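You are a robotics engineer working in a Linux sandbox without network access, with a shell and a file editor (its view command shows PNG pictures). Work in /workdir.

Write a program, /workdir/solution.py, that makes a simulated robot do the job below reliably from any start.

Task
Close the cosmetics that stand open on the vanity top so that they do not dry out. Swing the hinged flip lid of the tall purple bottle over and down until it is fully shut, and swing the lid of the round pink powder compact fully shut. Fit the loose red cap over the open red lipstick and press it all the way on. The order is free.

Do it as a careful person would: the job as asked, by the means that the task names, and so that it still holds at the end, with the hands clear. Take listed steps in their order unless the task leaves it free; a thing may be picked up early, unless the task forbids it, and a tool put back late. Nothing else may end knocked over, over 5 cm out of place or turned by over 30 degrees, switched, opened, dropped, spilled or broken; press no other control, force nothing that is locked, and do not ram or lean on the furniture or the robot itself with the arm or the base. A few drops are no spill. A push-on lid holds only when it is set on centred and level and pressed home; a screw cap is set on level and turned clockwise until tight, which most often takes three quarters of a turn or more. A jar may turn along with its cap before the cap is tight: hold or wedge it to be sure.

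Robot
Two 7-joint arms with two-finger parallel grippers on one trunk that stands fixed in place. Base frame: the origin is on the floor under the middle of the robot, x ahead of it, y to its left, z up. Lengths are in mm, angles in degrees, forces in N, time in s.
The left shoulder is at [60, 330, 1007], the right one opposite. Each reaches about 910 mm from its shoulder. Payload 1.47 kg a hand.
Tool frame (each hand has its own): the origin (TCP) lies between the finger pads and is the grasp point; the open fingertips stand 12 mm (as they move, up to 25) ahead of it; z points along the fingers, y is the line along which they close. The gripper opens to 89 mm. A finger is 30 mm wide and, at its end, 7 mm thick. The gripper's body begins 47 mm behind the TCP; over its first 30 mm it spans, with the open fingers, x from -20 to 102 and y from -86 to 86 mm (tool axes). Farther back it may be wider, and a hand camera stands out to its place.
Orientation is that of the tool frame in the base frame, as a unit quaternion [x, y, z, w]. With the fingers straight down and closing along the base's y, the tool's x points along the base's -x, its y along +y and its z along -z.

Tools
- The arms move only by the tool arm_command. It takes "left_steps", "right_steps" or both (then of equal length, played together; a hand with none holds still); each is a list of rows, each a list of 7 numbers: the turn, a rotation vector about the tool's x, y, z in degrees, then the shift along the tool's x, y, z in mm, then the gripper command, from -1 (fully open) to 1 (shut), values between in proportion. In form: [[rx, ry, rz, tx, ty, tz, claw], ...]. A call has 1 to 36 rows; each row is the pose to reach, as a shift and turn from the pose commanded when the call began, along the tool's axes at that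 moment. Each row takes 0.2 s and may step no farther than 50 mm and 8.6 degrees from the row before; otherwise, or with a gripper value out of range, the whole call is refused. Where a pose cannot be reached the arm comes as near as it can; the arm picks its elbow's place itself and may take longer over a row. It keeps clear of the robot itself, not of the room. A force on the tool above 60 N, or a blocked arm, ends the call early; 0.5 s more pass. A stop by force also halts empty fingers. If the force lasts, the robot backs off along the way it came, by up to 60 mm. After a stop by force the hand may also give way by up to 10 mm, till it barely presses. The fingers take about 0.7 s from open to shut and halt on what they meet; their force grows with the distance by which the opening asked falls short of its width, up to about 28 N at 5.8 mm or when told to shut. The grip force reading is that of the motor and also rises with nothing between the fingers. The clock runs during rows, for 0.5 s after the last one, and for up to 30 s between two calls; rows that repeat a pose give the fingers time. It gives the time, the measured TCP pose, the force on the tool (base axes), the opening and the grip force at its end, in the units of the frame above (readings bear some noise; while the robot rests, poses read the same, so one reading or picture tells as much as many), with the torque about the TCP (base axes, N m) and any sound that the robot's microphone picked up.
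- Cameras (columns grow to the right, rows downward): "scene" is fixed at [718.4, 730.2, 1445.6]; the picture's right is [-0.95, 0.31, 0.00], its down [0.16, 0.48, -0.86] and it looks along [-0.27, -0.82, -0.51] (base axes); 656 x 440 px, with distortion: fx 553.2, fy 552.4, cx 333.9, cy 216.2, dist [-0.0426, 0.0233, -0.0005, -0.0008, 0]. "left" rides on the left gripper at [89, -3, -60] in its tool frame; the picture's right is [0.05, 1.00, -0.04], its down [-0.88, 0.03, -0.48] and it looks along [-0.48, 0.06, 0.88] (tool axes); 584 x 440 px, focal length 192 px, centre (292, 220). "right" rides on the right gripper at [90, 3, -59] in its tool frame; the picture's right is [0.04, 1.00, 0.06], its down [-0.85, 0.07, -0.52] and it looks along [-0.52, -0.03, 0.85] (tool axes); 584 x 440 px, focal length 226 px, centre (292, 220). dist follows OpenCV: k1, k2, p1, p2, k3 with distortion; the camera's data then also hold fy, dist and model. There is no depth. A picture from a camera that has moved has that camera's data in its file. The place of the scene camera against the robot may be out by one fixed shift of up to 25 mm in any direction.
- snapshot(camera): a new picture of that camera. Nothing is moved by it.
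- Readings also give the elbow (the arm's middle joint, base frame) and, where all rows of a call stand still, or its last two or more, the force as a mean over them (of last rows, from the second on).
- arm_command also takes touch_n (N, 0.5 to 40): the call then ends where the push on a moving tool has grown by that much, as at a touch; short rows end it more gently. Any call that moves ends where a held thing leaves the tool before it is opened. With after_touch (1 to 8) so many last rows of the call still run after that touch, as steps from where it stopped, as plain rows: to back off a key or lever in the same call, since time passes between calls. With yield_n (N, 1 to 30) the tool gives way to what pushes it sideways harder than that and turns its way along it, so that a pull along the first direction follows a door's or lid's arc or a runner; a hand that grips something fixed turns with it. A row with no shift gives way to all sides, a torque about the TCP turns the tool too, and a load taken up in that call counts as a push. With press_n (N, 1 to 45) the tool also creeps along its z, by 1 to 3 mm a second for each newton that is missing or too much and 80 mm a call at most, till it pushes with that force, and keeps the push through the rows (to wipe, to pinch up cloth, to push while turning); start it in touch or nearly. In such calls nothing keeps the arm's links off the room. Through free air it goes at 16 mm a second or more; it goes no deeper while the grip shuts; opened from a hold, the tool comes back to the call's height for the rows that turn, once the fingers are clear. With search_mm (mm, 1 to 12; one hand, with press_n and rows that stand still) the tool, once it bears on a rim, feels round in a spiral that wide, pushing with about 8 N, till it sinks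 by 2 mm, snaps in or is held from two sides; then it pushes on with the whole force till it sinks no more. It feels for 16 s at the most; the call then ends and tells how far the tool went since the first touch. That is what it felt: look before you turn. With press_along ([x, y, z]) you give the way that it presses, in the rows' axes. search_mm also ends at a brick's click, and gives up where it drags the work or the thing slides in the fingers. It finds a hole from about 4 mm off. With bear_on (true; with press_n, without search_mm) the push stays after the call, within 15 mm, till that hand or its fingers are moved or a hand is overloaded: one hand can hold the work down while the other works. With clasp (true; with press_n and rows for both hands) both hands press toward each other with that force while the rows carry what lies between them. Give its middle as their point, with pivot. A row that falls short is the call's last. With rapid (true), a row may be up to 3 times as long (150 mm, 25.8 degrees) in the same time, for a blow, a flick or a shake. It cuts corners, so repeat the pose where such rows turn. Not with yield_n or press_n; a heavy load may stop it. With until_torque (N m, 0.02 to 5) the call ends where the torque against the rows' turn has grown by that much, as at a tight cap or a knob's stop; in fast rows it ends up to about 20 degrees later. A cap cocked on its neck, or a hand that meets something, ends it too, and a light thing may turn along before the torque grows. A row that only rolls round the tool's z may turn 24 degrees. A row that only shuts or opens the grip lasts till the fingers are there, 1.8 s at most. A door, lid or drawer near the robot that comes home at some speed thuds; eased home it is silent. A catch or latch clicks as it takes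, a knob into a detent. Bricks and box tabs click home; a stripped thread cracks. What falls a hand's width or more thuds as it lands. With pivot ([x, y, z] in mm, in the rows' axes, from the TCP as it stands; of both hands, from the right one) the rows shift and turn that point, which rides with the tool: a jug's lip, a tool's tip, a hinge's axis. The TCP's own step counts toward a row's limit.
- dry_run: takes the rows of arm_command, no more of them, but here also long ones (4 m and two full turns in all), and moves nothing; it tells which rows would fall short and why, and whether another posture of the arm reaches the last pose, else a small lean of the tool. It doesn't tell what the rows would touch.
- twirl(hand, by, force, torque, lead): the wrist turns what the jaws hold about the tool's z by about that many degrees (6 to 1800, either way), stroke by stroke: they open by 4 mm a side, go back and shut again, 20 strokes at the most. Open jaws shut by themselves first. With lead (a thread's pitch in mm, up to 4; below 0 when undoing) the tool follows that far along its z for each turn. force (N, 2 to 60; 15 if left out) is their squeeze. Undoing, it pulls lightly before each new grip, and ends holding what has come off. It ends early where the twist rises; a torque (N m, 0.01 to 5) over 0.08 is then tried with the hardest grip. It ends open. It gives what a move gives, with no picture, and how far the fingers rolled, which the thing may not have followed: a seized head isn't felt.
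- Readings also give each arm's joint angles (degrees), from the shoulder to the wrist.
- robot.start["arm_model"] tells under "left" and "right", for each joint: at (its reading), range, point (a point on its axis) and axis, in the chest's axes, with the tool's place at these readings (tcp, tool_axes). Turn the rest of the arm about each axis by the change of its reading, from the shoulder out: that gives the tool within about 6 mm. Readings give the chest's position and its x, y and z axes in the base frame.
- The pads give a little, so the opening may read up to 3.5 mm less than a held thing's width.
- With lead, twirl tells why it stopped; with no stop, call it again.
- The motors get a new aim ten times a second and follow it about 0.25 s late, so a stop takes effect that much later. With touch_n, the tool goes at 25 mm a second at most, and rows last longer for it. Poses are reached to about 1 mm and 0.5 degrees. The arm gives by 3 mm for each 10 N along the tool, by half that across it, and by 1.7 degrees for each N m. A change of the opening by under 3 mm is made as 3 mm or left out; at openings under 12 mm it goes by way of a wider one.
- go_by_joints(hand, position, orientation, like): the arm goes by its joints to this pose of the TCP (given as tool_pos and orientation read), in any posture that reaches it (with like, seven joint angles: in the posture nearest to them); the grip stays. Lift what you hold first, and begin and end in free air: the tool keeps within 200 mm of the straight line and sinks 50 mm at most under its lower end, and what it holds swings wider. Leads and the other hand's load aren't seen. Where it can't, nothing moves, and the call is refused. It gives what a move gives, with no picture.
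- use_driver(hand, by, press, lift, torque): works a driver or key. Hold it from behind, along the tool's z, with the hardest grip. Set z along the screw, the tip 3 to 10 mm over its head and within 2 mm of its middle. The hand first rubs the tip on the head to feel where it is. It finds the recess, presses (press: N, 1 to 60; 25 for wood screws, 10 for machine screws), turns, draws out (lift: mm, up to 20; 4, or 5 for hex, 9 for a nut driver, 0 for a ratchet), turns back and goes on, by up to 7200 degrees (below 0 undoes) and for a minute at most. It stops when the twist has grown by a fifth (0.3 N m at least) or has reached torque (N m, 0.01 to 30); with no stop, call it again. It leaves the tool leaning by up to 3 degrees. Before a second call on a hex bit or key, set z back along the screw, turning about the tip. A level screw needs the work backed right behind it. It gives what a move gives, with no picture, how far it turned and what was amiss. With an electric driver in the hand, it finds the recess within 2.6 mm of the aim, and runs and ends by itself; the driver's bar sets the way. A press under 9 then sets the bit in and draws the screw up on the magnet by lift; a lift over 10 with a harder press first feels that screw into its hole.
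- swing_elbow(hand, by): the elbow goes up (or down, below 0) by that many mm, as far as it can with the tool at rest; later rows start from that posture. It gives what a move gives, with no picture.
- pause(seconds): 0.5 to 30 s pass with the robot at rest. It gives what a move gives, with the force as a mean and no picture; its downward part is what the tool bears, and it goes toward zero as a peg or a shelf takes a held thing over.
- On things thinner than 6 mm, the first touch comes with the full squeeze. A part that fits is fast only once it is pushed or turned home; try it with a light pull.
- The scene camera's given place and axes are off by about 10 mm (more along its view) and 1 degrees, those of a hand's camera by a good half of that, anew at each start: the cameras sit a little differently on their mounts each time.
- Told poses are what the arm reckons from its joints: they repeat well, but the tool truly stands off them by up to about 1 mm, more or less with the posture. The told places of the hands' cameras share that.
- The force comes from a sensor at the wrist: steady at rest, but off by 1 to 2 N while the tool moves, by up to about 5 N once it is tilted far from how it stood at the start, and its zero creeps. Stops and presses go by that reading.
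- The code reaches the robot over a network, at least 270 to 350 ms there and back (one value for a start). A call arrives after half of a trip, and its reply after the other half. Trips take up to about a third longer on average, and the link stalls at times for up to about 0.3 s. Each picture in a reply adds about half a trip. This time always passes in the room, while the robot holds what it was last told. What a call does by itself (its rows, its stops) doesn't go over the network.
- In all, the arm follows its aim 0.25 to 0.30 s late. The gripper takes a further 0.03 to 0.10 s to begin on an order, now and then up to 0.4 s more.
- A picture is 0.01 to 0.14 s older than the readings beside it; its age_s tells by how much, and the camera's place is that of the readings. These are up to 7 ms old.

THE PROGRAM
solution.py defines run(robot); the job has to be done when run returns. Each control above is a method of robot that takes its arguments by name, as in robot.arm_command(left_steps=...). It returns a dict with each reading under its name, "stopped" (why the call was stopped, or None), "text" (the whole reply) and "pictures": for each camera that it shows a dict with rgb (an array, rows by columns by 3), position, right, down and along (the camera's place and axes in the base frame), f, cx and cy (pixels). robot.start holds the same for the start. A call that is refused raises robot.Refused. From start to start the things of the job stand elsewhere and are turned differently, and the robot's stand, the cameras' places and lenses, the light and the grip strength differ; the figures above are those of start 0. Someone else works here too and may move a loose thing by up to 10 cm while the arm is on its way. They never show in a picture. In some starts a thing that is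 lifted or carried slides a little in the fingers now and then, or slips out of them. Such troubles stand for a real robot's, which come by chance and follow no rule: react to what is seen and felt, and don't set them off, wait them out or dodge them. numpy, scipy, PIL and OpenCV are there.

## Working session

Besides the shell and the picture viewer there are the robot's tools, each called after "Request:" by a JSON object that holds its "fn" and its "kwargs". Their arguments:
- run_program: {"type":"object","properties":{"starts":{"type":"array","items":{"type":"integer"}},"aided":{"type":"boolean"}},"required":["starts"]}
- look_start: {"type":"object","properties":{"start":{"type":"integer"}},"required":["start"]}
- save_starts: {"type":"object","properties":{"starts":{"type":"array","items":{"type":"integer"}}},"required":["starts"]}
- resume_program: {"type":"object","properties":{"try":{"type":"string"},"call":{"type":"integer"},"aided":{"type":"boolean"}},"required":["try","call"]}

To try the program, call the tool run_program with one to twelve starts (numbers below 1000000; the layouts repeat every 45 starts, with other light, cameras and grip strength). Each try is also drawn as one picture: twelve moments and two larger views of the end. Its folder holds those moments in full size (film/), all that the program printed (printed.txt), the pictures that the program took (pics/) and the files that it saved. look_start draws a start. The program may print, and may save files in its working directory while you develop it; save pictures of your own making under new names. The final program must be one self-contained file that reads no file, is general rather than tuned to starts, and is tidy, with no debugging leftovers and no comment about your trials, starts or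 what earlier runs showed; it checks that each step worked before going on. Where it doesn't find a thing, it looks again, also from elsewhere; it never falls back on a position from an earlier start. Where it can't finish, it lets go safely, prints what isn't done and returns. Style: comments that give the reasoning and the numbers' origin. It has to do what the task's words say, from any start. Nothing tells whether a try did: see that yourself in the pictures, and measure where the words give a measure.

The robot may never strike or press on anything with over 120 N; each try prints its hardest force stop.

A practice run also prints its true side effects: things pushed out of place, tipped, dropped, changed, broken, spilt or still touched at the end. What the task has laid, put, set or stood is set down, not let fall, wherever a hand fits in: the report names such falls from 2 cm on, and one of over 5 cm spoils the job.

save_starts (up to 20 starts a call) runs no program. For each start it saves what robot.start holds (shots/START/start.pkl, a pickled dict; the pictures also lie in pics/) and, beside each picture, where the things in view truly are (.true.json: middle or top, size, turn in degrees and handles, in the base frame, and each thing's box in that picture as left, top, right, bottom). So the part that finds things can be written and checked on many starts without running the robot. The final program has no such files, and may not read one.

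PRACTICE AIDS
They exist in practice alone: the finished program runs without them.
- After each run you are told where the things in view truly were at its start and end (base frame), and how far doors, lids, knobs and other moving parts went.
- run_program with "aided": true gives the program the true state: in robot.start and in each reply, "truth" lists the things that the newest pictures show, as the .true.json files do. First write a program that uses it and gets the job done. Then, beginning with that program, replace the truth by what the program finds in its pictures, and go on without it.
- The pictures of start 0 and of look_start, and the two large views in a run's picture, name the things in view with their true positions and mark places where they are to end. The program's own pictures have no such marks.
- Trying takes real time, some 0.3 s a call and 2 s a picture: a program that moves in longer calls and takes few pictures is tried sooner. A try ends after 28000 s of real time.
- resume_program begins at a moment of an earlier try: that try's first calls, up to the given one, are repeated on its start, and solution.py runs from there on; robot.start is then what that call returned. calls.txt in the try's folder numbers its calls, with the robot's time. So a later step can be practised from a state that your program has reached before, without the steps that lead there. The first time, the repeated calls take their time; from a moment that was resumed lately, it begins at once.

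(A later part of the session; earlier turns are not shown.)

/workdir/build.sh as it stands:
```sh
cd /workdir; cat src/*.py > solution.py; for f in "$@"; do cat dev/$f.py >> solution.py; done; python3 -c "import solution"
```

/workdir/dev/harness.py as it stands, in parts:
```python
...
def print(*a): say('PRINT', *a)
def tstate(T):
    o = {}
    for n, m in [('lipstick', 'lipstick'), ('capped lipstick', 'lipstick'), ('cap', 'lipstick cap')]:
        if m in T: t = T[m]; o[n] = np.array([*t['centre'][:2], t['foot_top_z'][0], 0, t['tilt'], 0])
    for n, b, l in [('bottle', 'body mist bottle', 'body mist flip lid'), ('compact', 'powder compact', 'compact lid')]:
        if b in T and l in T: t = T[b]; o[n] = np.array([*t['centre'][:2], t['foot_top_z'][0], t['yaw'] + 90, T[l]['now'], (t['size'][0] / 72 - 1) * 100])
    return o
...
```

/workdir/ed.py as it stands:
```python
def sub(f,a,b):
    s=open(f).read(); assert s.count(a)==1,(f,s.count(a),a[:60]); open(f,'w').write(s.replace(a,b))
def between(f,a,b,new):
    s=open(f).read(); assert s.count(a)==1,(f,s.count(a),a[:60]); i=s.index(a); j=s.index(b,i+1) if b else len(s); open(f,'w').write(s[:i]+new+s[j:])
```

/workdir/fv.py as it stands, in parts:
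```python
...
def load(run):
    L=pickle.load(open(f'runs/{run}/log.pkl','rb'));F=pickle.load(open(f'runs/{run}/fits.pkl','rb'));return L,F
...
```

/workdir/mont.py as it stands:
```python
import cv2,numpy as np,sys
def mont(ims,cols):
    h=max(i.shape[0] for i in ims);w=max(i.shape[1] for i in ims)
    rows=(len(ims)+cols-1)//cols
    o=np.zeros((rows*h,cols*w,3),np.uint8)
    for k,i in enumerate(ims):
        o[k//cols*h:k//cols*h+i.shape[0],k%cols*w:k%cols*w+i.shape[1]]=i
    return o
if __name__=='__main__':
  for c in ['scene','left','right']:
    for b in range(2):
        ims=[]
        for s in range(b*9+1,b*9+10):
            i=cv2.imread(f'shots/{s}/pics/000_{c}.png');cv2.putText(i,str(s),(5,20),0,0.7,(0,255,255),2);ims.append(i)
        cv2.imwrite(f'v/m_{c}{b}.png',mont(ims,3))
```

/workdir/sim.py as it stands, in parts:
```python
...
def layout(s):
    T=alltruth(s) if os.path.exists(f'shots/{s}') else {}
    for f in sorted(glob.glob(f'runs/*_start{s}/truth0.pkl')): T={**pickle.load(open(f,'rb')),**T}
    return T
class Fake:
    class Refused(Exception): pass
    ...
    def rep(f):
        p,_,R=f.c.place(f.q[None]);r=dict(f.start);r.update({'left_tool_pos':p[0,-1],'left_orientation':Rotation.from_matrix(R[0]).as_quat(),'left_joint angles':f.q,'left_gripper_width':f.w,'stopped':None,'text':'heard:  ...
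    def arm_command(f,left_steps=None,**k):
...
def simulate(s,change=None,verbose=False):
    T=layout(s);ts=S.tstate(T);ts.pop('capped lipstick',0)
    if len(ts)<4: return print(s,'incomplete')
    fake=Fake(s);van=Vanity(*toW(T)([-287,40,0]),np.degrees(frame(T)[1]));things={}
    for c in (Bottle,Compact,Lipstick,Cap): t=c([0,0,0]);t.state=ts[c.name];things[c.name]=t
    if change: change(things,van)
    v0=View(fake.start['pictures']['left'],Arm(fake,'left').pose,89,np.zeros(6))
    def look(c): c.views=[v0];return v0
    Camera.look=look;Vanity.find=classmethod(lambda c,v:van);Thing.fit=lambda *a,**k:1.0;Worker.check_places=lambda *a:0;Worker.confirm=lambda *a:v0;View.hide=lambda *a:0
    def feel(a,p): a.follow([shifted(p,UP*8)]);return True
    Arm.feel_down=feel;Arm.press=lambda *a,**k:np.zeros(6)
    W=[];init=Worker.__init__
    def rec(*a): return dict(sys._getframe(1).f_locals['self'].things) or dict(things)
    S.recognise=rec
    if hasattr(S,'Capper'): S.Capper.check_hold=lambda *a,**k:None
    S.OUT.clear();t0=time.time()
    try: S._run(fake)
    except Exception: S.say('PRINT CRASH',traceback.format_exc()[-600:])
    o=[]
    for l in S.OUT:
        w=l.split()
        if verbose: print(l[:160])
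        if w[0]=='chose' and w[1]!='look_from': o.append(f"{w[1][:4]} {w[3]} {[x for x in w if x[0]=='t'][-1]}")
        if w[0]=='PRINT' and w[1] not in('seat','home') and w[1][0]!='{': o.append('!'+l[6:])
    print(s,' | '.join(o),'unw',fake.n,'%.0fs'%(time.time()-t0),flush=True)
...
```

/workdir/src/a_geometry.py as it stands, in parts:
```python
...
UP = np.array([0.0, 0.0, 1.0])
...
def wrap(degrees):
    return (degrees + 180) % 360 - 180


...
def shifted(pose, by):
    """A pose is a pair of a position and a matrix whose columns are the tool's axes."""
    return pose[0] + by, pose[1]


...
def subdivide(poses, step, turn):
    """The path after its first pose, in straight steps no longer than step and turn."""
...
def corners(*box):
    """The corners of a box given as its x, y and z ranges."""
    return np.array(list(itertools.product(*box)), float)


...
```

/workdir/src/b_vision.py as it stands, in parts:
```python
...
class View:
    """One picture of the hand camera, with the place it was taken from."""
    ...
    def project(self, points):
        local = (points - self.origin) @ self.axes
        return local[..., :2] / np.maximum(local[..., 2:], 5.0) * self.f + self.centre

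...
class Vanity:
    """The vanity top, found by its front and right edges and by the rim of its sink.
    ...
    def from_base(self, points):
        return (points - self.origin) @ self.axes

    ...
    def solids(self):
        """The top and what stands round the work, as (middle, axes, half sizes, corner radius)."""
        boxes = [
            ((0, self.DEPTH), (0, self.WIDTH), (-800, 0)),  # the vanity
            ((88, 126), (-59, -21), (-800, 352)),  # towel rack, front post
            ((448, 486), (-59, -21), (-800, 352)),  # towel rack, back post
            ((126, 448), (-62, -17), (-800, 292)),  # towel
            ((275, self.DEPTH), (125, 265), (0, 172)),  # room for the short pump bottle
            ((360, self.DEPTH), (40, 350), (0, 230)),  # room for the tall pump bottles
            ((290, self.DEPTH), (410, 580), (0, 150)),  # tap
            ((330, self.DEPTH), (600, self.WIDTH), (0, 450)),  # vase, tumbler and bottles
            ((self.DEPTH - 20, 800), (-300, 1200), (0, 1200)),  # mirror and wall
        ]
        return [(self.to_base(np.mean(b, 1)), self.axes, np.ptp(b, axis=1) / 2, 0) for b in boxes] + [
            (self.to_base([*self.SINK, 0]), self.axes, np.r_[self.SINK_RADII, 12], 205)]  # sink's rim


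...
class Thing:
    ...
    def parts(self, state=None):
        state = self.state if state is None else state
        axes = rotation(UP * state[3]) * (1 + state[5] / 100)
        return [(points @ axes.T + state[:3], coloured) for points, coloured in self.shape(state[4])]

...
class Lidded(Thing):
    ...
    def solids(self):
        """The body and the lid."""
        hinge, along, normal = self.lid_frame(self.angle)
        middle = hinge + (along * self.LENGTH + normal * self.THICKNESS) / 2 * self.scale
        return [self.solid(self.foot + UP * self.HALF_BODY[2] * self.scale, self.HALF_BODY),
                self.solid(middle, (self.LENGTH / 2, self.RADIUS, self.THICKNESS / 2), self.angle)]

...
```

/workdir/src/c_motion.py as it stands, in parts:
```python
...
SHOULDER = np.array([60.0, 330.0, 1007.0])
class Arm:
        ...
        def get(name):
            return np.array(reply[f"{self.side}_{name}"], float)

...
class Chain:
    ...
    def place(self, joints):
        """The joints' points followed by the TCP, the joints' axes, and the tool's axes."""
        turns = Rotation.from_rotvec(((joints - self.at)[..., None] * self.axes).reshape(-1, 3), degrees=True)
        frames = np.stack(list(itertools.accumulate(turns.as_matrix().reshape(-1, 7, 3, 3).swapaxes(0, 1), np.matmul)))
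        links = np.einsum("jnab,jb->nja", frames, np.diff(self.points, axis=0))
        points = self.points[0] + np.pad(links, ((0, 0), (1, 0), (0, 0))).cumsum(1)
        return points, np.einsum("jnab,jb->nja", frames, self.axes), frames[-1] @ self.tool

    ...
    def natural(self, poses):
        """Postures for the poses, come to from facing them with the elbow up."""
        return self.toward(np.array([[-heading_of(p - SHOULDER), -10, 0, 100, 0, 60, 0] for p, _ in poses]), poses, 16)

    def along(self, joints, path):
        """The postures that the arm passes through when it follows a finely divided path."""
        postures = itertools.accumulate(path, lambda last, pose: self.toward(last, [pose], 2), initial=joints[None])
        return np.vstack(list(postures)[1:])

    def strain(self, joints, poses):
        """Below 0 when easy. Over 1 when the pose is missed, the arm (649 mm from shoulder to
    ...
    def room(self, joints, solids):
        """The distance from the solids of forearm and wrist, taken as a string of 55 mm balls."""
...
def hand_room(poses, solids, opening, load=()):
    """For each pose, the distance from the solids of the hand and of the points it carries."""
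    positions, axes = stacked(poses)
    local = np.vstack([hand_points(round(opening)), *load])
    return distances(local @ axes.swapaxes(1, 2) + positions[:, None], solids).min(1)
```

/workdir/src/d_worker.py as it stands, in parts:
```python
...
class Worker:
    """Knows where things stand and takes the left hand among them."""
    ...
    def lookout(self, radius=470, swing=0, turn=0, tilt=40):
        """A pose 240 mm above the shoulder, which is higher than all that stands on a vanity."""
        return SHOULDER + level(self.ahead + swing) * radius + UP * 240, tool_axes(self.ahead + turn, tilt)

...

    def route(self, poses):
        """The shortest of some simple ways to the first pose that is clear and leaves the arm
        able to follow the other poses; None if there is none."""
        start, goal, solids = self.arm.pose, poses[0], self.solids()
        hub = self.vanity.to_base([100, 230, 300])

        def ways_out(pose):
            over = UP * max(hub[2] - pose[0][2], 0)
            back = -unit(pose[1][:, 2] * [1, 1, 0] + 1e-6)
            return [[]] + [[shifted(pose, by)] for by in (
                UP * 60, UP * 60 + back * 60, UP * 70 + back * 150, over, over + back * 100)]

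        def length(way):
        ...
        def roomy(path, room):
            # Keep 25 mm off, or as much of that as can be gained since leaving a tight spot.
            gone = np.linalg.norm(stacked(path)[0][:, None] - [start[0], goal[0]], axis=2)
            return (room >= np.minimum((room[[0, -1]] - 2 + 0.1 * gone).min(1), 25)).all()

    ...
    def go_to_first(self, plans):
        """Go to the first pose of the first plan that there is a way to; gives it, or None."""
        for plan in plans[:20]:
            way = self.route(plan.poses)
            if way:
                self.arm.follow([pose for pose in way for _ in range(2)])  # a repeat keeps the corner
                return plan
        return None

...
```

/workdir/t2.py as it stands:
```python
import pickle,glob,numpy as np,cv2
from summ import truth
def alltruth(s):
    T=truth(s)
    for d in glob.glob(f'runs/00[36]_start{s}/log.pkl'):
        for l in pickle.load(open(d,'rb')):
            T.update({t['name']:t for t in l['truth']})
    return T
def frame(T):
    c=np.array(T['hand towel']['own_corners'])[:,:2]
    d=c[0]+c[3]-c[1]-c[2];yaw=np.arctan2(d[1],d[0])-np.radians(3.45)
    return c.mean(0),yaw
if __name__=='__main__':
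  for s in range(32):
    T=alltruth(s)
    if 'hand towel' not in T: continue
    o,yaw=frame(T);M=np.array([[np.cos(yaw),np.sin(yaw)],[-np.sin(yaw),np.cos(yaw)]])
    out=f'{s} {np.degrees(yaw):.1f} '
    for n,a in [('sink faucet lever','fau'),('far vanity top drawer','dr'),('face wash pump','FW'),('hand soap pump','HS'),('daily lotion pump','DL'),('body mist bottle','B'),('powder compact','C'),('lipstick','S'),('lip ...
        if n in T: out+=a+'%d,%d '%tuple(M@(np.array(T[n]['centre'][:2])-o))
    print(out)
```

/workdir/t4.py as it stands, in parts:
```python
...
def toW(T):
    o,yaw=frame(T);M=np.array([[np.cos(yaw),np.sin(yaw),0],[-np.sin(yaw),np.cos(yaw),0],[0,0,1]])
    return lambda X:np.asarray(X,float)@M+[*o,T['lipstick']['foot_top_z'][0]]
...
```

```bash
cd /workdir && python3 - <<'E'
from ed import *
sub('sim.py',"'left_gripper_width':f.w,","'left_gripper_width':f.w,'right_tool_pos':[330,-470,1290],")
sub('sim.py',"traceback.format_exc()[-600:]","traceback.format_exc()[-600:] if verbose else traceback.format_exc().splitlines()[-1]")
sub('sim.py',"    return T\n","    for f in sorted(glob.glob(f'runs/00[67]_start{s}/log.pkl')):\n        for l in pickle.load(open(f,'rb')):\n            t=l.get('truth') or {};T={**(t if isinstance(t,dict) else {x['name']:x for x in t}),**T}\n    return T\n")
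E
cat > simall.sh <<'E'
export OMP_NUM_THREADS=1 OPENBLAS_NUM_THREADS=1; cd /workdir; (python3 sim.py $(seq 0 2 31) > /tmp/a.txt 2>&1 & python3 sim.py $(seq 1 2 31) > /tmp/b.txt 2>&1; wait); cat /tmp/a.txt /tmp/b.txt | grep -v incomplete | sort -n | cut -c1-220 | head -40
E
sh simall.sh
```

```text
0 swin 1.3 t10 | push 1.0 t15 | push 2.0 t35 | pick 4.6 t25 | fit_ 2.0 t25 unw 5 2s
1 swin 1.3 t14 | push 1.0 t15 | push 1.4 t45 | pick 2.9 t10 | fit_ 1.0 t10 unw 5 2s
2 swin 2.5 t40 | push 1.0 t15 | !setback: there is no clear way for the hand | !setback: there is no clear way for the hand | pick 6.4 t55 | fit_ 2.3 t55 unw 4 6s
4 swin 1.6 t23 | push 1.1 t25 | push 1.3 t45 | pick 3.0 t10 | fit_ 1.1 t10 unw 5 2s
5 swin 2.8 t26 | push 1.0 t15 | push 3.7 t45 | pick 2.9 t10 | fit_ 1.0 t10 unw 5 2s
6 swin 1.6 t24 | push 1.0 t15 | push 1.9 t35 | pick 4.3 t20 | fit_ 2.0 t20 unw 5 2s
8 swin 1.3 t10 | push 1.5 t15 | push 1.5 t15 | pick 3.0 t10 | fit_ 1.0 t10 unw 5 2s
9 swin 4.9 t60 | push 1.0 t15 | !setback: there is no clear way for the hand | !setback: there is no clear way for the hand | pick 3.4 t20 | fit_ 1.1 t20 unw 4 3s
12 swin 5.8 t50 | !setback: there is no clear way back for the hand | push 1.9 t45 | push 1.0 t15 | pick 7.4 t70 | fit_ 3.7 t70 unw 5 9s
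13 swin 1.1 t3 | push 1.0 t15 | push 5.7 t65 | pick 4.8 t30 | fit_ 1.9 t30 unw 5 2s
20 swin 2.1 t30 | push 1.0 t15 | push 5.3 t65 | pick 5.3 t20 | fit_ 3.0 t20 unw 5 2s
26 swin 2.9 t33 | push 1.1 t25 | push 1.7 t55 | pick 9.6 t55 | fit_ 5.7 t55 unw 5 2s
31 swin 3.3 t42 | push 1.2 t15 | push 1.8 t45 | pick 3.1 t10 | fit_ 1.1 t10 unw 6 6s
```

```bash
cd /workdir
cat > t12.py <<'E'
from sim import *
from mont import mont
for s in range(32):
    T=layout(s)
    if 'body mist bottle' not in T or 'hand towel' not in T: continue
    van=Vanity(*toW(T)([-287,40,0]),np.degrees(frame(T)[1]));o=[]
    for n in ['body mist bottle','body mist flip lid','face wash pump bottle','daily lotion pump bottle','daily lotion pump','hand soap pump bottle','hand soap pump']:
        o.append('%3d,%3d'%tuple(van.from_base(np.array(T[n]['centre']))[:2]) if n in T else '   -   ')
    if van.from_base(np.array(T['body mist bottle']['centre']))[0]>265: print('%2d'%s,' | '.join(o),round(wrap(T['body mist bottle']['yaw']+90-van.yaw)),T.get('body mist flip lid',{}).get('now'))
T=layout(2)
for n in T:
    if 'pump' in n: print({k:v for k,v in T[n].items() if k in('name','centre','size','handles','foot_top_z')})
ims=[]
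for s in (2,9,13,20):
    L=pickle.load(open(f'runs/006_start{s}/log.pkl','rb'));l=L[4];v=View(l['pic'],(l['p'],l['R']),l['w'],np.zeros(6));c=v.project(np.array([layout(s)['body mist flip lid']['centre']]))[0]
    ims.append(cv2.warpAffine(l['pic']['rgb'][...,::-1].copy(),np.array([[1.8,0,230-1.8*c[0]],[0,1.8,170-1.8*c[1]]]),(460,360),flags=cv2.INTER_CUBIC))
cv2.imwrite('v/log.png',mont(ims,2))
E
python3 t12.py
```

```text
 0 277,208 | 257,232 | 336,158 | 477,147 | 471,152 | 491,300 | 488,307 132 137.9
 2 305,107 | 325,131 | 370,155 | 473,136 | 473,144 | 443,283 | 436,281 49 130.0
 6 267,183 | 250,205 | 375,177 | 449,117 | 446,124 | 479,237 | 476,245 126 119.0
 8 291,155 | 290,183 | 372,217 | 491,115 | 483,116 | 488,284 | 481,284 94 119.2
 9 300,101 | 321,121 | 408,226 | 469,132 | 463,137 | 490,243 | 482,243 46 121.9
13 291,173 | 311,197 | 341,225 | 410,120 | 404,125 | 441,267 | 433,269 52 135.2
20 325,154 | 300,171 | 403,224 | 456,117 | 447,114 | 456,311 | 448,307 145 130.0
{'name': 'face wash pump', 'centre': [839.0, 123.0, 987.0], 'handles': [[847.0, 121.0, 996.0]]}
{'name': 'face wash pump bottle', 'centre': [847.0, 121.0, 892.0], 'size': [56.0, 42.0, 128.0], 'foot_top_z': [828.0, 956.0]}
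{'name': 'hand soap pump', 'centre': [904.0, 251.0, 1044.0], 'handles': [[911.0, 254.0, 1053.0]]}
{'name': 'hand soap pump bottle', 'centre': [911.0, 254.0, 921.0], 'size': [72.0, 65.0, 185.0], 'foot_top_z': [828.0, 1013.0]}
{'name': 'daily lotion pump', 'centre': [950.0, 117.0, 1031.0], 'handles': [[951.0, 109.0, 1040.0]]}
{'name': 'daily lotion pump bottle', 'centre': [951.0, 109.0, 914.0], 'size': [72.0, 54.0, 172.0], 'foot_top_z': [828.0, 1000.0]}
```

View /workdir/v/log.png

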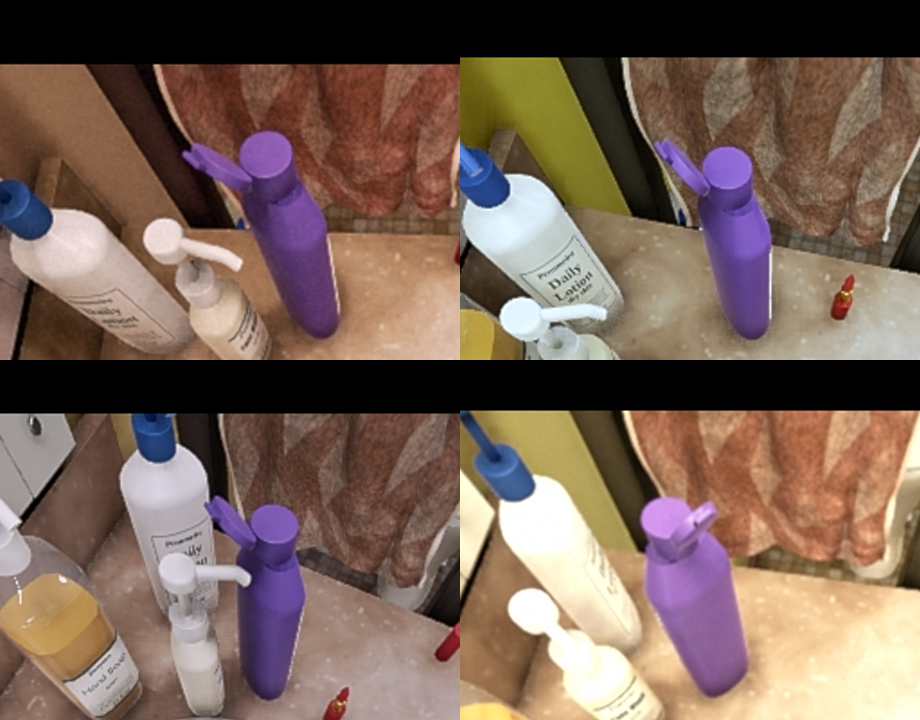

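```bash
cd /workdir && python3 - <<'E'
from ed import *
sub('src/b_vision.py','''            ((360, self.DEPTH), (40, 350), (0, 230)),  # room for the tall pump bottles
''','''            ((378, self.DEPTH), (40, 190), (0, 217)),  # room for the lotion
            ((392, self.DEPTH), (190, 350), (0, 230)),  # room for the soap
''')
E
sh build.sh harness; sh simall.sh; python3 sim.py 12 | sed -E 's/F \[[^]]*\]//' | grep -B12 "no clear way back" | cut -c1-130 | head -16
```

```text
0 swin 1.3 t10 | push 1.0 t15 | push 2.0 t35 | pick 4.6 t25 | fit_ 2.0 t25 unw 5 2s
1 swin 1.3 t14 | push 1.0 t15 | push 1.4 t45 | pick 2.9 t10 | fit_ 1.0 t10 unw 5 2s
2 swin 2.5 t40 | push 1.0 t15 | push 2.3 t45 | pick 6.4 t55 | fit_ 2.3 t55 unw 6 6s
4 swin 1.6 t23 | push 1.1 t25 | push 1.3 t45 | pick 3.0 t10 | fit_ 1.1 t10 unw 5 2s
5 swin 2.8 t26 | push 1.0 t15 | push 3.7 t45 | pick 2.9 t10 | fit_ 1.0 t10 unw 5 2s
6 swin 1.6 t24 | push 1.0 t15 | push 1.9 t35 | pick 4.3 t20 | fit_ 2.0 t20 unw 5 2s
8 swin 1.3 t10 | push 1.5 t15 | push 1.5 t15 | pick 3.0 t10 | fit_ 1.0 t10 unw 5 2s
9 swin 4.9 t60 | push 1.0 t15 | push 2.5 t65 | pick 3.4 t20 | fit_ 1.0 t20 unw 5 2s
12 swin 5.8 t50 | !setback: there is no clear way back for the hand | push 1.9 t45 | push 1.0 t15 | pick 7.4 t70 | fit_ 3.7 t70 unw 5 9s
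13 swin 1.1 t3 | push 1.0 t15 | push 3.3 t55 | pick 4.8 t30 | fit_ 1.9 t30 unw 5 2s
20 swin 2.1 t30 | push 1.0 t15 | push 4.1 t55 | pick 5.3 t20 | fit_ 3.0 t20 unw 5 2s
26 swin 2.9 t33 | push 1.1 t25 | push 1.7 t55 | pick 9.6 t55 | fit_ 5.7 t55 unw 5 2s
31 swin 3.3 t42 | push 1.2 t15 | push 1.8 t45 | pick 3.1 t10 | fit_ 1.1 t10 unw 6 6s
 plans swing_by_pinch [5.8 6.2 6.4] 10 mount [0. 0. 0. 0. 0. 0.]
 chose swing_by_pinch 0 5.8 66 h91 t50 [  1 -21  14 155 -45  71 -45] cpu 0.2
 plans push_shut [1.9 2.  2.1] 25 mount [0. 0. 0. 0. 0. 0.]
PRINT setback: there is no clear way back for the hand
--
 plans push_shut [1.9 2.  2.1] 25 mount [0. 0. 0. 0. 0. 0.]
 chose push_shut 0 1.9  h84 t45 [-50 -52  49 162  -9  45  80] cpu 0.1
 plans push_shut [1.  1.1 1.1] 60 mount [0. 0. 0. 0. 0. 0.]
 chose push_shut 0 1.0  h36 t15 [-49 -17  18 121   4  60   4] cpu 0.1
 plans pick_cap [3.7 3.8 4.1] 13 mount [0. 0. 0. 0. 0. 0.]
 plans pick_cap [7.4 7.6 7.7] 67 mount [0. 0. 0. 0. 0. 0.]
 chose pick_cap 0 7.4 70 h64 t70 [-54 -70  94 158   1  32  96] cpu 0.1
 plans fit_cap [3.7 5.7] 2 mount [0. 0. 0. 0. 0. 0.]
 chose fit_cap 0 3.7 70 h7 t70 [-115  -60   94  161  -22  -77   63] cpu 0.1
PRINT seat [-0.  0. 30.] True
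PRINT home [-0.  0. 30.] True [0. 0. 0.]
```

```bash
cd /workdir && python3 sim.py 12 | sed -E 's/F \[[^]]*\]//' | grep -B9 "no clear way back" | cut -c1-130 | head -10; cat > t13.py <<'E'
from sim import *
from mont import mont
ims=[]
for s in [int(a) for a in sys.argv[1:]]:
    T=layout(s);ts=S.tstate(T);van=Vanity(*toW(T)([-287,40,0]),np.degrees(frame(T)[1]))
    im=np.full((330,330,3),255,np.uint8);k=0.42
    def px(P): L=van.from_base(np.array(P,float).reshape(-1,3));return np.c_[280-k*L[:,1],220-k*L[:,0]].astype(np.int32)
    for m,ax,h,r in van.solids()[:-1]: cv2.polylines(im,[cv2.convexHull(px(corners(*np.c_[-h,h])@ax.T+m))],True,(150,150,150))
    for c,col in ((Bottle,(200,0,130)),(Compact,(200,150,255)),(Lipstick,(0,0,255)),(Cap,(0,0,0))):
        if c.name in ts:
            t=c([0,0,0]);t.state=ts[c.name]
            for p,_ in t.parts(): cv2.polylines(im,[cv2.convexHull(px(p))],True,col)
    cv2.circle(im,tuple(px(SHOULDER)[0].tolist()),6,(0,130,0),-1);cv2.line(im,tuple(px(SHOULDER)[0].tolist()),tuple(px(ts['lipstick'][:3])[0].tolist()),(170,230,170));cv2.putText(im,str(s),(5,20),0,0.7,(0,0,0),2);ims.append(im)
cv2.imwrite('v/log.png',mont(ims,4))
E
python3 t13.py 12 2 26 9
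```

```text
 plans swing_by_pinch [5.8 6.2 6.4] 10 mount [0. 0. 0. 0. 0. 0.]
 chose swing_by_pinch 0 5.8 66 h91 t50 [  1 -21  14 155 -45  71 -45] cpu 0.2
 plans push_shut [1.9 2.  2.1] 25 mount [0. 0. 0. 0. 0. 0.]
PRINT setback: there is no clear way back for the hand
--
 chose push_shut 0 1.0  h36 t15 [-49 -17  18 121   4  60   4] cpu 0.1
 plans pick_cap [3.7 3.8 4.1] 13 mount [0. 0. 0. 0. 0. 0.]
 plans pick_cap [7.4 7.6 7.7] 67 mount [0. 0. 0. 0. 0. 0.]
 chose pick_cap 0 7.4 70 h64 t70 [-54 -70  94 158   1  32  96] cpu 0.1
 plans fit_cap [3.7 5.7] 2 mount [0. 0. 0. 0. 0. 0.]
```

View /workdir/v/log.png

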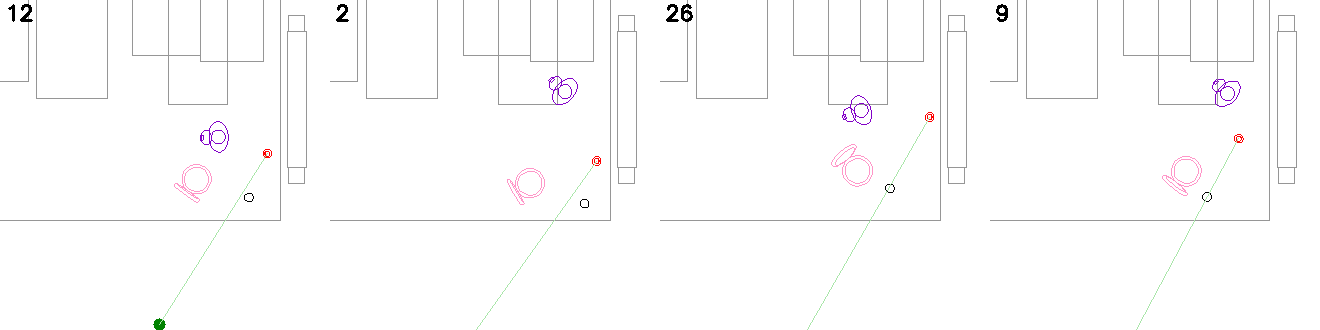

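```bash
cd /workdir && cat > t14.py <<'E'
from sim import *
w0=Worker.withdraw
def wd(self):
    try: return w0(self)
    except Setback:
        start=self.arm.pose;print(self.arm.joints,self.vanity.from_base(start[0]),start[1][:,2],start[1][:,0]);solids=self.solids();home=self.chain.natural([self.lookout()])[0]
        for h in (0,50,100,150,200,250):
            path=subdivide([start,shifted(start,UP*h)],15,6);J=self.chain.along(self.arm.joints,path);sw=np.linspace(J[-1],home,20);p,_,a=self.chain.place(sw)
            print(h,J[-1].round(),self.chain.strain(J,path).max().round(2),hand_room(path,solids,20)[[0,-1]],self.chain.room(J,solids)[[0,-1]],hand_room(list(zip(p[:,-1],a)),solids,0).min(),self.chain.room(sw,solids).min())
        raise SystemExit
Worker.withdraw=wd
simulate(int(sys.argv[1]))
E
python3 t14.py 12
```

```text
[ -0.6   1.6  12.9 134.2 -41.9  84.7 -64.9] [ 67.8 151.7  88.4] [-0.3  0.7 -0.6] [-0.3 -0.7 -0.7]
0 [ -1.   2.  13. 134. -42.  85. -65.] -0.3 [17.9 17.9] [12.9 12.9] 1.2720261 -30.918024
50 [ -0.  -4.  13. 132. -41.  90. -70.] -0.31 [24.  34.5] [12.9 12.9] 3.7426884 -15.90686
100 [ -0.  -8.  13. 128. -40.  96. -76.] -0.31 [25.1 34.5] [12.9 12.9] 8.077126 -5.3187523
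150 [ -0. -10.  13. 122. -40. 102. -81.] -0.31 [24.7 34.5] [12.9 12.9] 12.581284 7.4659195
200 [ -0. -11.  14. 116. -41. 108. -86.] -0.31 [25.1 34.5] [12.9 26.7] 15.013176 26.6734
250 [ -0. -11.  14. 109. -43. 113. -91.] -0.29 [25.3 50.4] [12.9 52.8] 17.160896 52.806557
```

```bash
cd /workdir && python3 - <<'E'
from ed import *
f='src/d_worker.py'
sub(f,'''            return [[]] + [[shifted(pose, by)] for by in (
                UP * 60, UP * 60 + back * 60, UP * 70 + back * 150, over, over + back * 100)]
''','''            aside = self.vanity.axes[:, 1]  # away from the towel rack
            return [[]] + [[shifted(pose, by)] for by in (
                UP * 60, UP * 60 + back * 60, UP * 60 + aside * 50, UP * 70 + back * 150,
                over, over + back * 100, over + aside * 100)]
''')
sub(f,'''    def route(self, poses):''','''    def route(self, poses, margin):''')
sub(f,"# Keep 25 mm off, or as much of that as can be gained since leaving a tight spot.","# Keep the margin, or as much of it as can be gained since leaving a tight spot.")
sub(f,".min(1), 25)).all()",".min(1), margin)).all()")
sub(f,'''        for plan in plans[:20]:
            way = self.route(plan.poses)
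''','''        for plan in plans[:12]:
            way = self.route(plan.poses, 25) or self.route(plan.poses, 10)
''')
E
sh build.sh harness; python3 sim.py 12 31
```

```text
12 swin 5.8 t50 | push 2.0 t55 | push 1.0 t15 | pick 7.4 t70 | fit_ 3.7 t70 unw 5 3s
31 swin 3.3 t42 | push 1.2 t15 | push 1.8 t45 | pick 3.1 t10 | fit_ 1.1 t10 unw 5 2s
```

Request:
{"fn": "run_program", "kwargs": {"starts": [26,3,7,11], "aided": true}}

```text
start 26: the program ran to its end; ended at 228 s after 161 calls; force stops 0; side effects: lipstick/cap is still touched; picture: runs/013_start26/film.png
truly, at the start (base frame, mm): body mist flip lid middle [767.0, 21.0, 1014.0], turned to 130.0 degrees (shut 0.0, open 150.0); compact lid middle [672.0, 45.0, 870.0], turned to 104.8 degrees (shut 0.0, open 120.0); lipstick middle [740.0, -169.0, 859.0], turned 67.0 degrees; lipstick cap middle [582.0, -56.0, 848.0], turned -179.0 degrees
truly, at the end (base frame, mm): body mist flip lid middle [774.0, -10.0, 1007.0], turned to -0.0 degrees (shut 0.0, open 150.0); compact lid middle [633.0, 17.0, 840.0], turned to -0.0 degrees (shut 0.0, open 120.0); lipstick middle [740.0, -169.0, 859.0], turned 67.0 degrees; lipstick cap middle [581.0, -57.0, 1115.0], turned -180.0 degrees; body mist bottle middle [774.0, -9.0, 915.0], turned 14.0 degrees; face wash pump middle [846.0, -45.0, 984.0], slid to -0.0 (shut 0.0, open 14.0); powder compact middle [633.0, 17.0, 831.0], turned -54.0 degrees; hand towel middle [771.0, -238.0, 969.0], its own corners [[888.0, -227.0, 812.0], [642.0, -215.0, 836.0], [662.0, -248.0, 816.0], [905.0, -262.0, 848.0]], 11% lying open; face wash pump bottle middle [850.0, -52.0, 890.0], turned -147.0 degrees; daily lotion pump middle [973.0, -108.0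, 1028.0], slid to -0.0 (shut 0.0, open 14.0)
truly, parts that move: body mist flip lid turns from 0 (shut) to 150 (open) degrees: 130 at the start, -0 to 130 on the way, -0 at the end; compact lid turns from 0 (shut) to 120 (open) degrees: 104.8 at the start, -0 to 105.1 on the way, -0 at the end; face wash pump slides from 0 (shut) to 14 (open) mm: -0 at the start, -0 to -0 on the way, -0 at the end; hand soap pump slides from 0 (shut) to 14 (open) mm: -0 at the start, -0 to -0 on the way, -0 at the end; sink faucet lever turns from 0 (shut) to 30 (open) degrees: -0 at the start, -0 to -0 on the way, -0 at the end; daily lotion pump slides from 0 (shut) to 14 (open) mm: -0 at the start, -0 to -0 on the way, -0 at the end; sink drain rod slides from 0 (shut) to 16 (open) mm: -0 at the start, -0 to -0 on the way, -0 at the end; sink stopper slides from 0 (shut) to 16 (open) mm: 0 at the start, 0 to 0 on the way, 0 at the end
setback: the hand does not fit in over the lipstick
CRASH n=pose[0].tolist(), like=like.tolist(),
              ~~~~~~~~~~~~~~~~~~~~~~~^^^^^^^^^^^^^^^^^^^^^^^^^^^^^^^^^^^^^^^^^^^^^^^^^^^^^^^^^^^^^^^
                                      orientation=Rotation.from_matrix(pose[1]).as_quat().tolist()))
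                                      ^^^^^^^^^^^^^^^^^^^^^^^^^^^^^^^^^^^^^^^^^^^^^^^^^^^^^^^^^^^^^
  File "solution.py", line 1327, in call
    try: r = getattr(s._r, name)(**kw)
             ~~~~~~~~~~~~~~~~~~~^^^^^^
           ~~~~~~~~~~~~^^
Refused: it found no way there; nothing moved

start 3: the program ran to its end; ended at 247 s after 168 calls; force stops 0; side effects: none; picture: runs/013_start3/film.png
truly, at the start (base frame, mm): body mist flip lid middle [850.0, 148.0, 999.0], turned to 130.0 degrees (shut 0.0, open 150.0); compact lid middle [623.0, 239.0, 857.0], turned to 108.1 degrees (shut 0.0, open 120.0); lipstick middle [769.0, 30.0, 843.0], turned -172.0 degrees; lipstick cap middle [574.0, -18.0, 832.0], turned -165.0 degrees
truly, at the end (base frame, mm): body mist flip lid middle [827.0, 127.0, 992.0], turned to -0.0 degrees (shut 0.0, open 150.0); compact lid middle [595.0, 196.0, 826.0], turned to -0.0 degrees (shut 0.0, open 120.0); lipstick middle [769.0, 30.0, 843.0], turned -172.0 degrees
truly, parts that move: body mist flip lid turns from 0 (shut) to 150 (open) degrees: 130 at the start, -0 to 130 on the way, -0 at the end; compact lid turns from 0 (shut) to 120 (open) degrees: 108.1 at the start, -0 to 108.1 on the way, -0 at the end; face wash pump slides from 0 (shut) to 14 (open) mm: -0 at the start, -0 to -0 on the way, -0 at the end; daily lotion pump slides from 0 (shut) to 14 (open) mm: -0 at the start, -0 to -0 on the way, -0 at the end; far vanity top drawer slides from 0 (shut) to 379 (open) mm: 0 at the start, 0 to 0 on the way, 0 at the end; sink faucet lever turns from 0 (shut) to 30 (open) degrees: -0 at the start, -0 to -0 on the way, -0 at the end; hand soap pump slides from 0 (shut) to 14 (open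) mm: -0 at the start, -0 to -0 on the way, -0 at the end; sink drain rod slides from 0 (shut) to 16 (open) mm: -0 at the start, -0 to -0 on the way, -0 at the end
seat [ 0.1 -0.7 29.4] False
home [-0.1  0.6 28.2] True [ 1.1  1.4 19.7]
{'bottle': np.float64(2.8), 'compact': np.float64(1.8), 'capped lipstick': np.float64(-0.2)}

start 7: the program ran to its end; ended at 246 s after 160 calls; force stops 0; side effects: none; picture: runs/013_start7/film.png
truly, at the start (base frame, mm): body mist flip lid middle [757.0, 188.0, 1003.0], turned to 139.8 degrees (shut 0.0, open 150.0); compact lid middle [616.0, 204.0, 862.0], turned to 102.5 degrees (shut 0.0, open 120.0); lipstick middle [733.0, 98.0, 850.0], turned -123.0 degrees; lipstick cap middle [536.0, 74.0, 839.0], turned 139.0 degrees; powder compact middle [589.0, 163.0, 822.0], turned -34.0 degrees
truly, at the end (base frame, mm): body mist flip lid middle [756.0, 155.0, 999.0], turned to -0.0 degrees (shut 0.0, open 150.0); compact lid middle [588.0, 162.0, 832.0], turned to -0.0 degrees (shut 0.0, open 120.0); lipstick middle [733.0, 98.0, 850.0], turned -132.0 degrees; hand towel middle [779.0, -19.0, 960.0], its own corners [[891.0, 16.0, 804.0], [648.0, -23.0, 828.0], [674.0, -51.0, 807.0], [915.0, -14.0, 840.0]], 11% lying open; powder compact middle [588.0, 162.0, 822.0], turned -33.0 degrees; body mist bottle middle [756.0, 155.0, 906.0], turned -2.0 degrees
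truly, parts that move: body mist flip lid turns from 0 (shut) to 150 (open) degrees: 139.8 at the start, -0 to 139.8 on the way, -0 at the end; compact lid turns from 0 (shut) to 120 (open) degrees: 102.5 at the start, -0 to 102.6 on the way, -0 at the end; face wash pump slides from 0 (shut) to 14 (open) mm: -0 at the start, -0 to -0 on the way, -0 at the end; daily lotion pump slides from 0 (shut) to 14 (open) mm: -0 at the start, -0 to -0 on the way, -0 at the end; hand soap pump slides from 0 (shut) to 14 (open) mm: -0 at the start, -0 to -0 on the way, -0 at the end; far vanity top drawer slides from 0 (shut) to 379 (open) mm: 0 at the start, 0 to 0 on the way, 0 at the end; sink faucet lever turns from 0 (shut) to 30 (open) degrees: -0 at the start, -0 to -0 on the way, -0 at the end; sink stopper slides from 0 (shut) to 16 (open) mm: 0 at the start, 0 to 0 on the way, 0 at the end
seat [-0.3 -0.3 29.7] False
home [-1.2 -0.6 14.9] True [ 2.4 -0.6 17. ]
{'bottle': np.float64(-0.2), 'compact': np.float64(1.8), 'capped lipstick': np.float64(-1.1)}

start 11: the program ran to its end; ended at 248 s after 165 calls; force stops 0; side effects: none; picture: runs/013_start11/film.png
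truly, at the start (base frame, mm): body mist flip lid middle [650.0, 213.0, 1001.0], turned to 141.5 degrees (shut 0.0, open 150.0); compact lid middle [557.0, 295.0, 856.0], turned to 106.9 degrees (shut 0.0, open 120.0); lipstick middle [548.0, 13.0, 848.0], turned -75.0 degrees; lipstick cap middle [534.0, 135.0, 837.0], turned 140.0 degrees; hand towel middle [756.0, -44.0, 958.0], its own corners [[870.0, -14.0, 802.0], [625.0, -41.0, 826.0], [650.0, -71.0, 805.0], [892.0, -46.0, 838.0]], 11% lying open
truly, at the end (base frame, mm): body mist flip lid middle [679.0, 196.0, 997.0], turned to -0.0 degrees (shut 0.0, open 150.0); compact lid middle [536.0, 256.0, 829.0], turned to -0.0 degrees (shut 0.0, open 120.0); lipstick middle [548.0, 13.0, 848.0], turned -75.0 degrees; face wash pump middle [773.0, 167.0, 974.0], slid to -0.0 (shut 0.0, open 14.0); body mist bottle middle [678.0, 196.0, 904.0], turned 58.0 degrees; lipstick cap middle [548.0, 13.0, 866.0], turned 50.0 degrees; powder compact middle [536.0, 256.0, 820.0], turned -26.0 degrees; daily lotion pump middle [875.0, 121.0, 1018.0], slid to -0.0 (shut 0.0, open 14.0); hand towel middle [756.0, -44.0, 958.0], its own corners [[870.0, -14.0, 802.0], [625.0, -41.0, 826.0], [650.0, -71.0, 805.0], [892.0, -46.0, 838.0]], 11% lying open
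truly, parts that move: body mist flip lid turns from 0 (shut) to 150 (open) degrees: 141.5 at the start, -0 to 141.5 on the way, -0 at the end; compact lid turns from 0 (shut) to 120 (open) degrees: 106.9 at the start, -0 to 107.2 on the way, -0 at the end; face wash pump slides from 0 (shut) to 14 (open) mm: -0 at the start, -0 to -0 on the way, -0 at the end; daily lotion pump slides from 0 (shut) to 14 (open) mm: -0 at the start, -0 to -0 on the way, -0 at the end; hand soap pump slides from 0 (shut) to 14 (open) mm: -0 at the start, -0 to -0 on the way, -0 at the end; sink faucet lever turns from 0 (shut) to 30 (open) degrees: -0 at the start, -0 to -0 on the way, -0 at the end; far vanity top drawer slides from 0 (shut) to 379 (open) mm: 0 at the start, 0 to 0 on the way, 0 at the end; sink stopper slides from 0 (shut) to 16 (open) mm: 0 at the start, 0 to 0 on the way, 0 at the end
seat [ 0.1 -0.2 30.1] False
home [ 0.   0.9 28.9] True [-2.4  1.  21.6]
{'bottle': np.float64(-0.9), 'compact': np.float64(0.7), 'capped lipstick': np.float64(0.6)}
```

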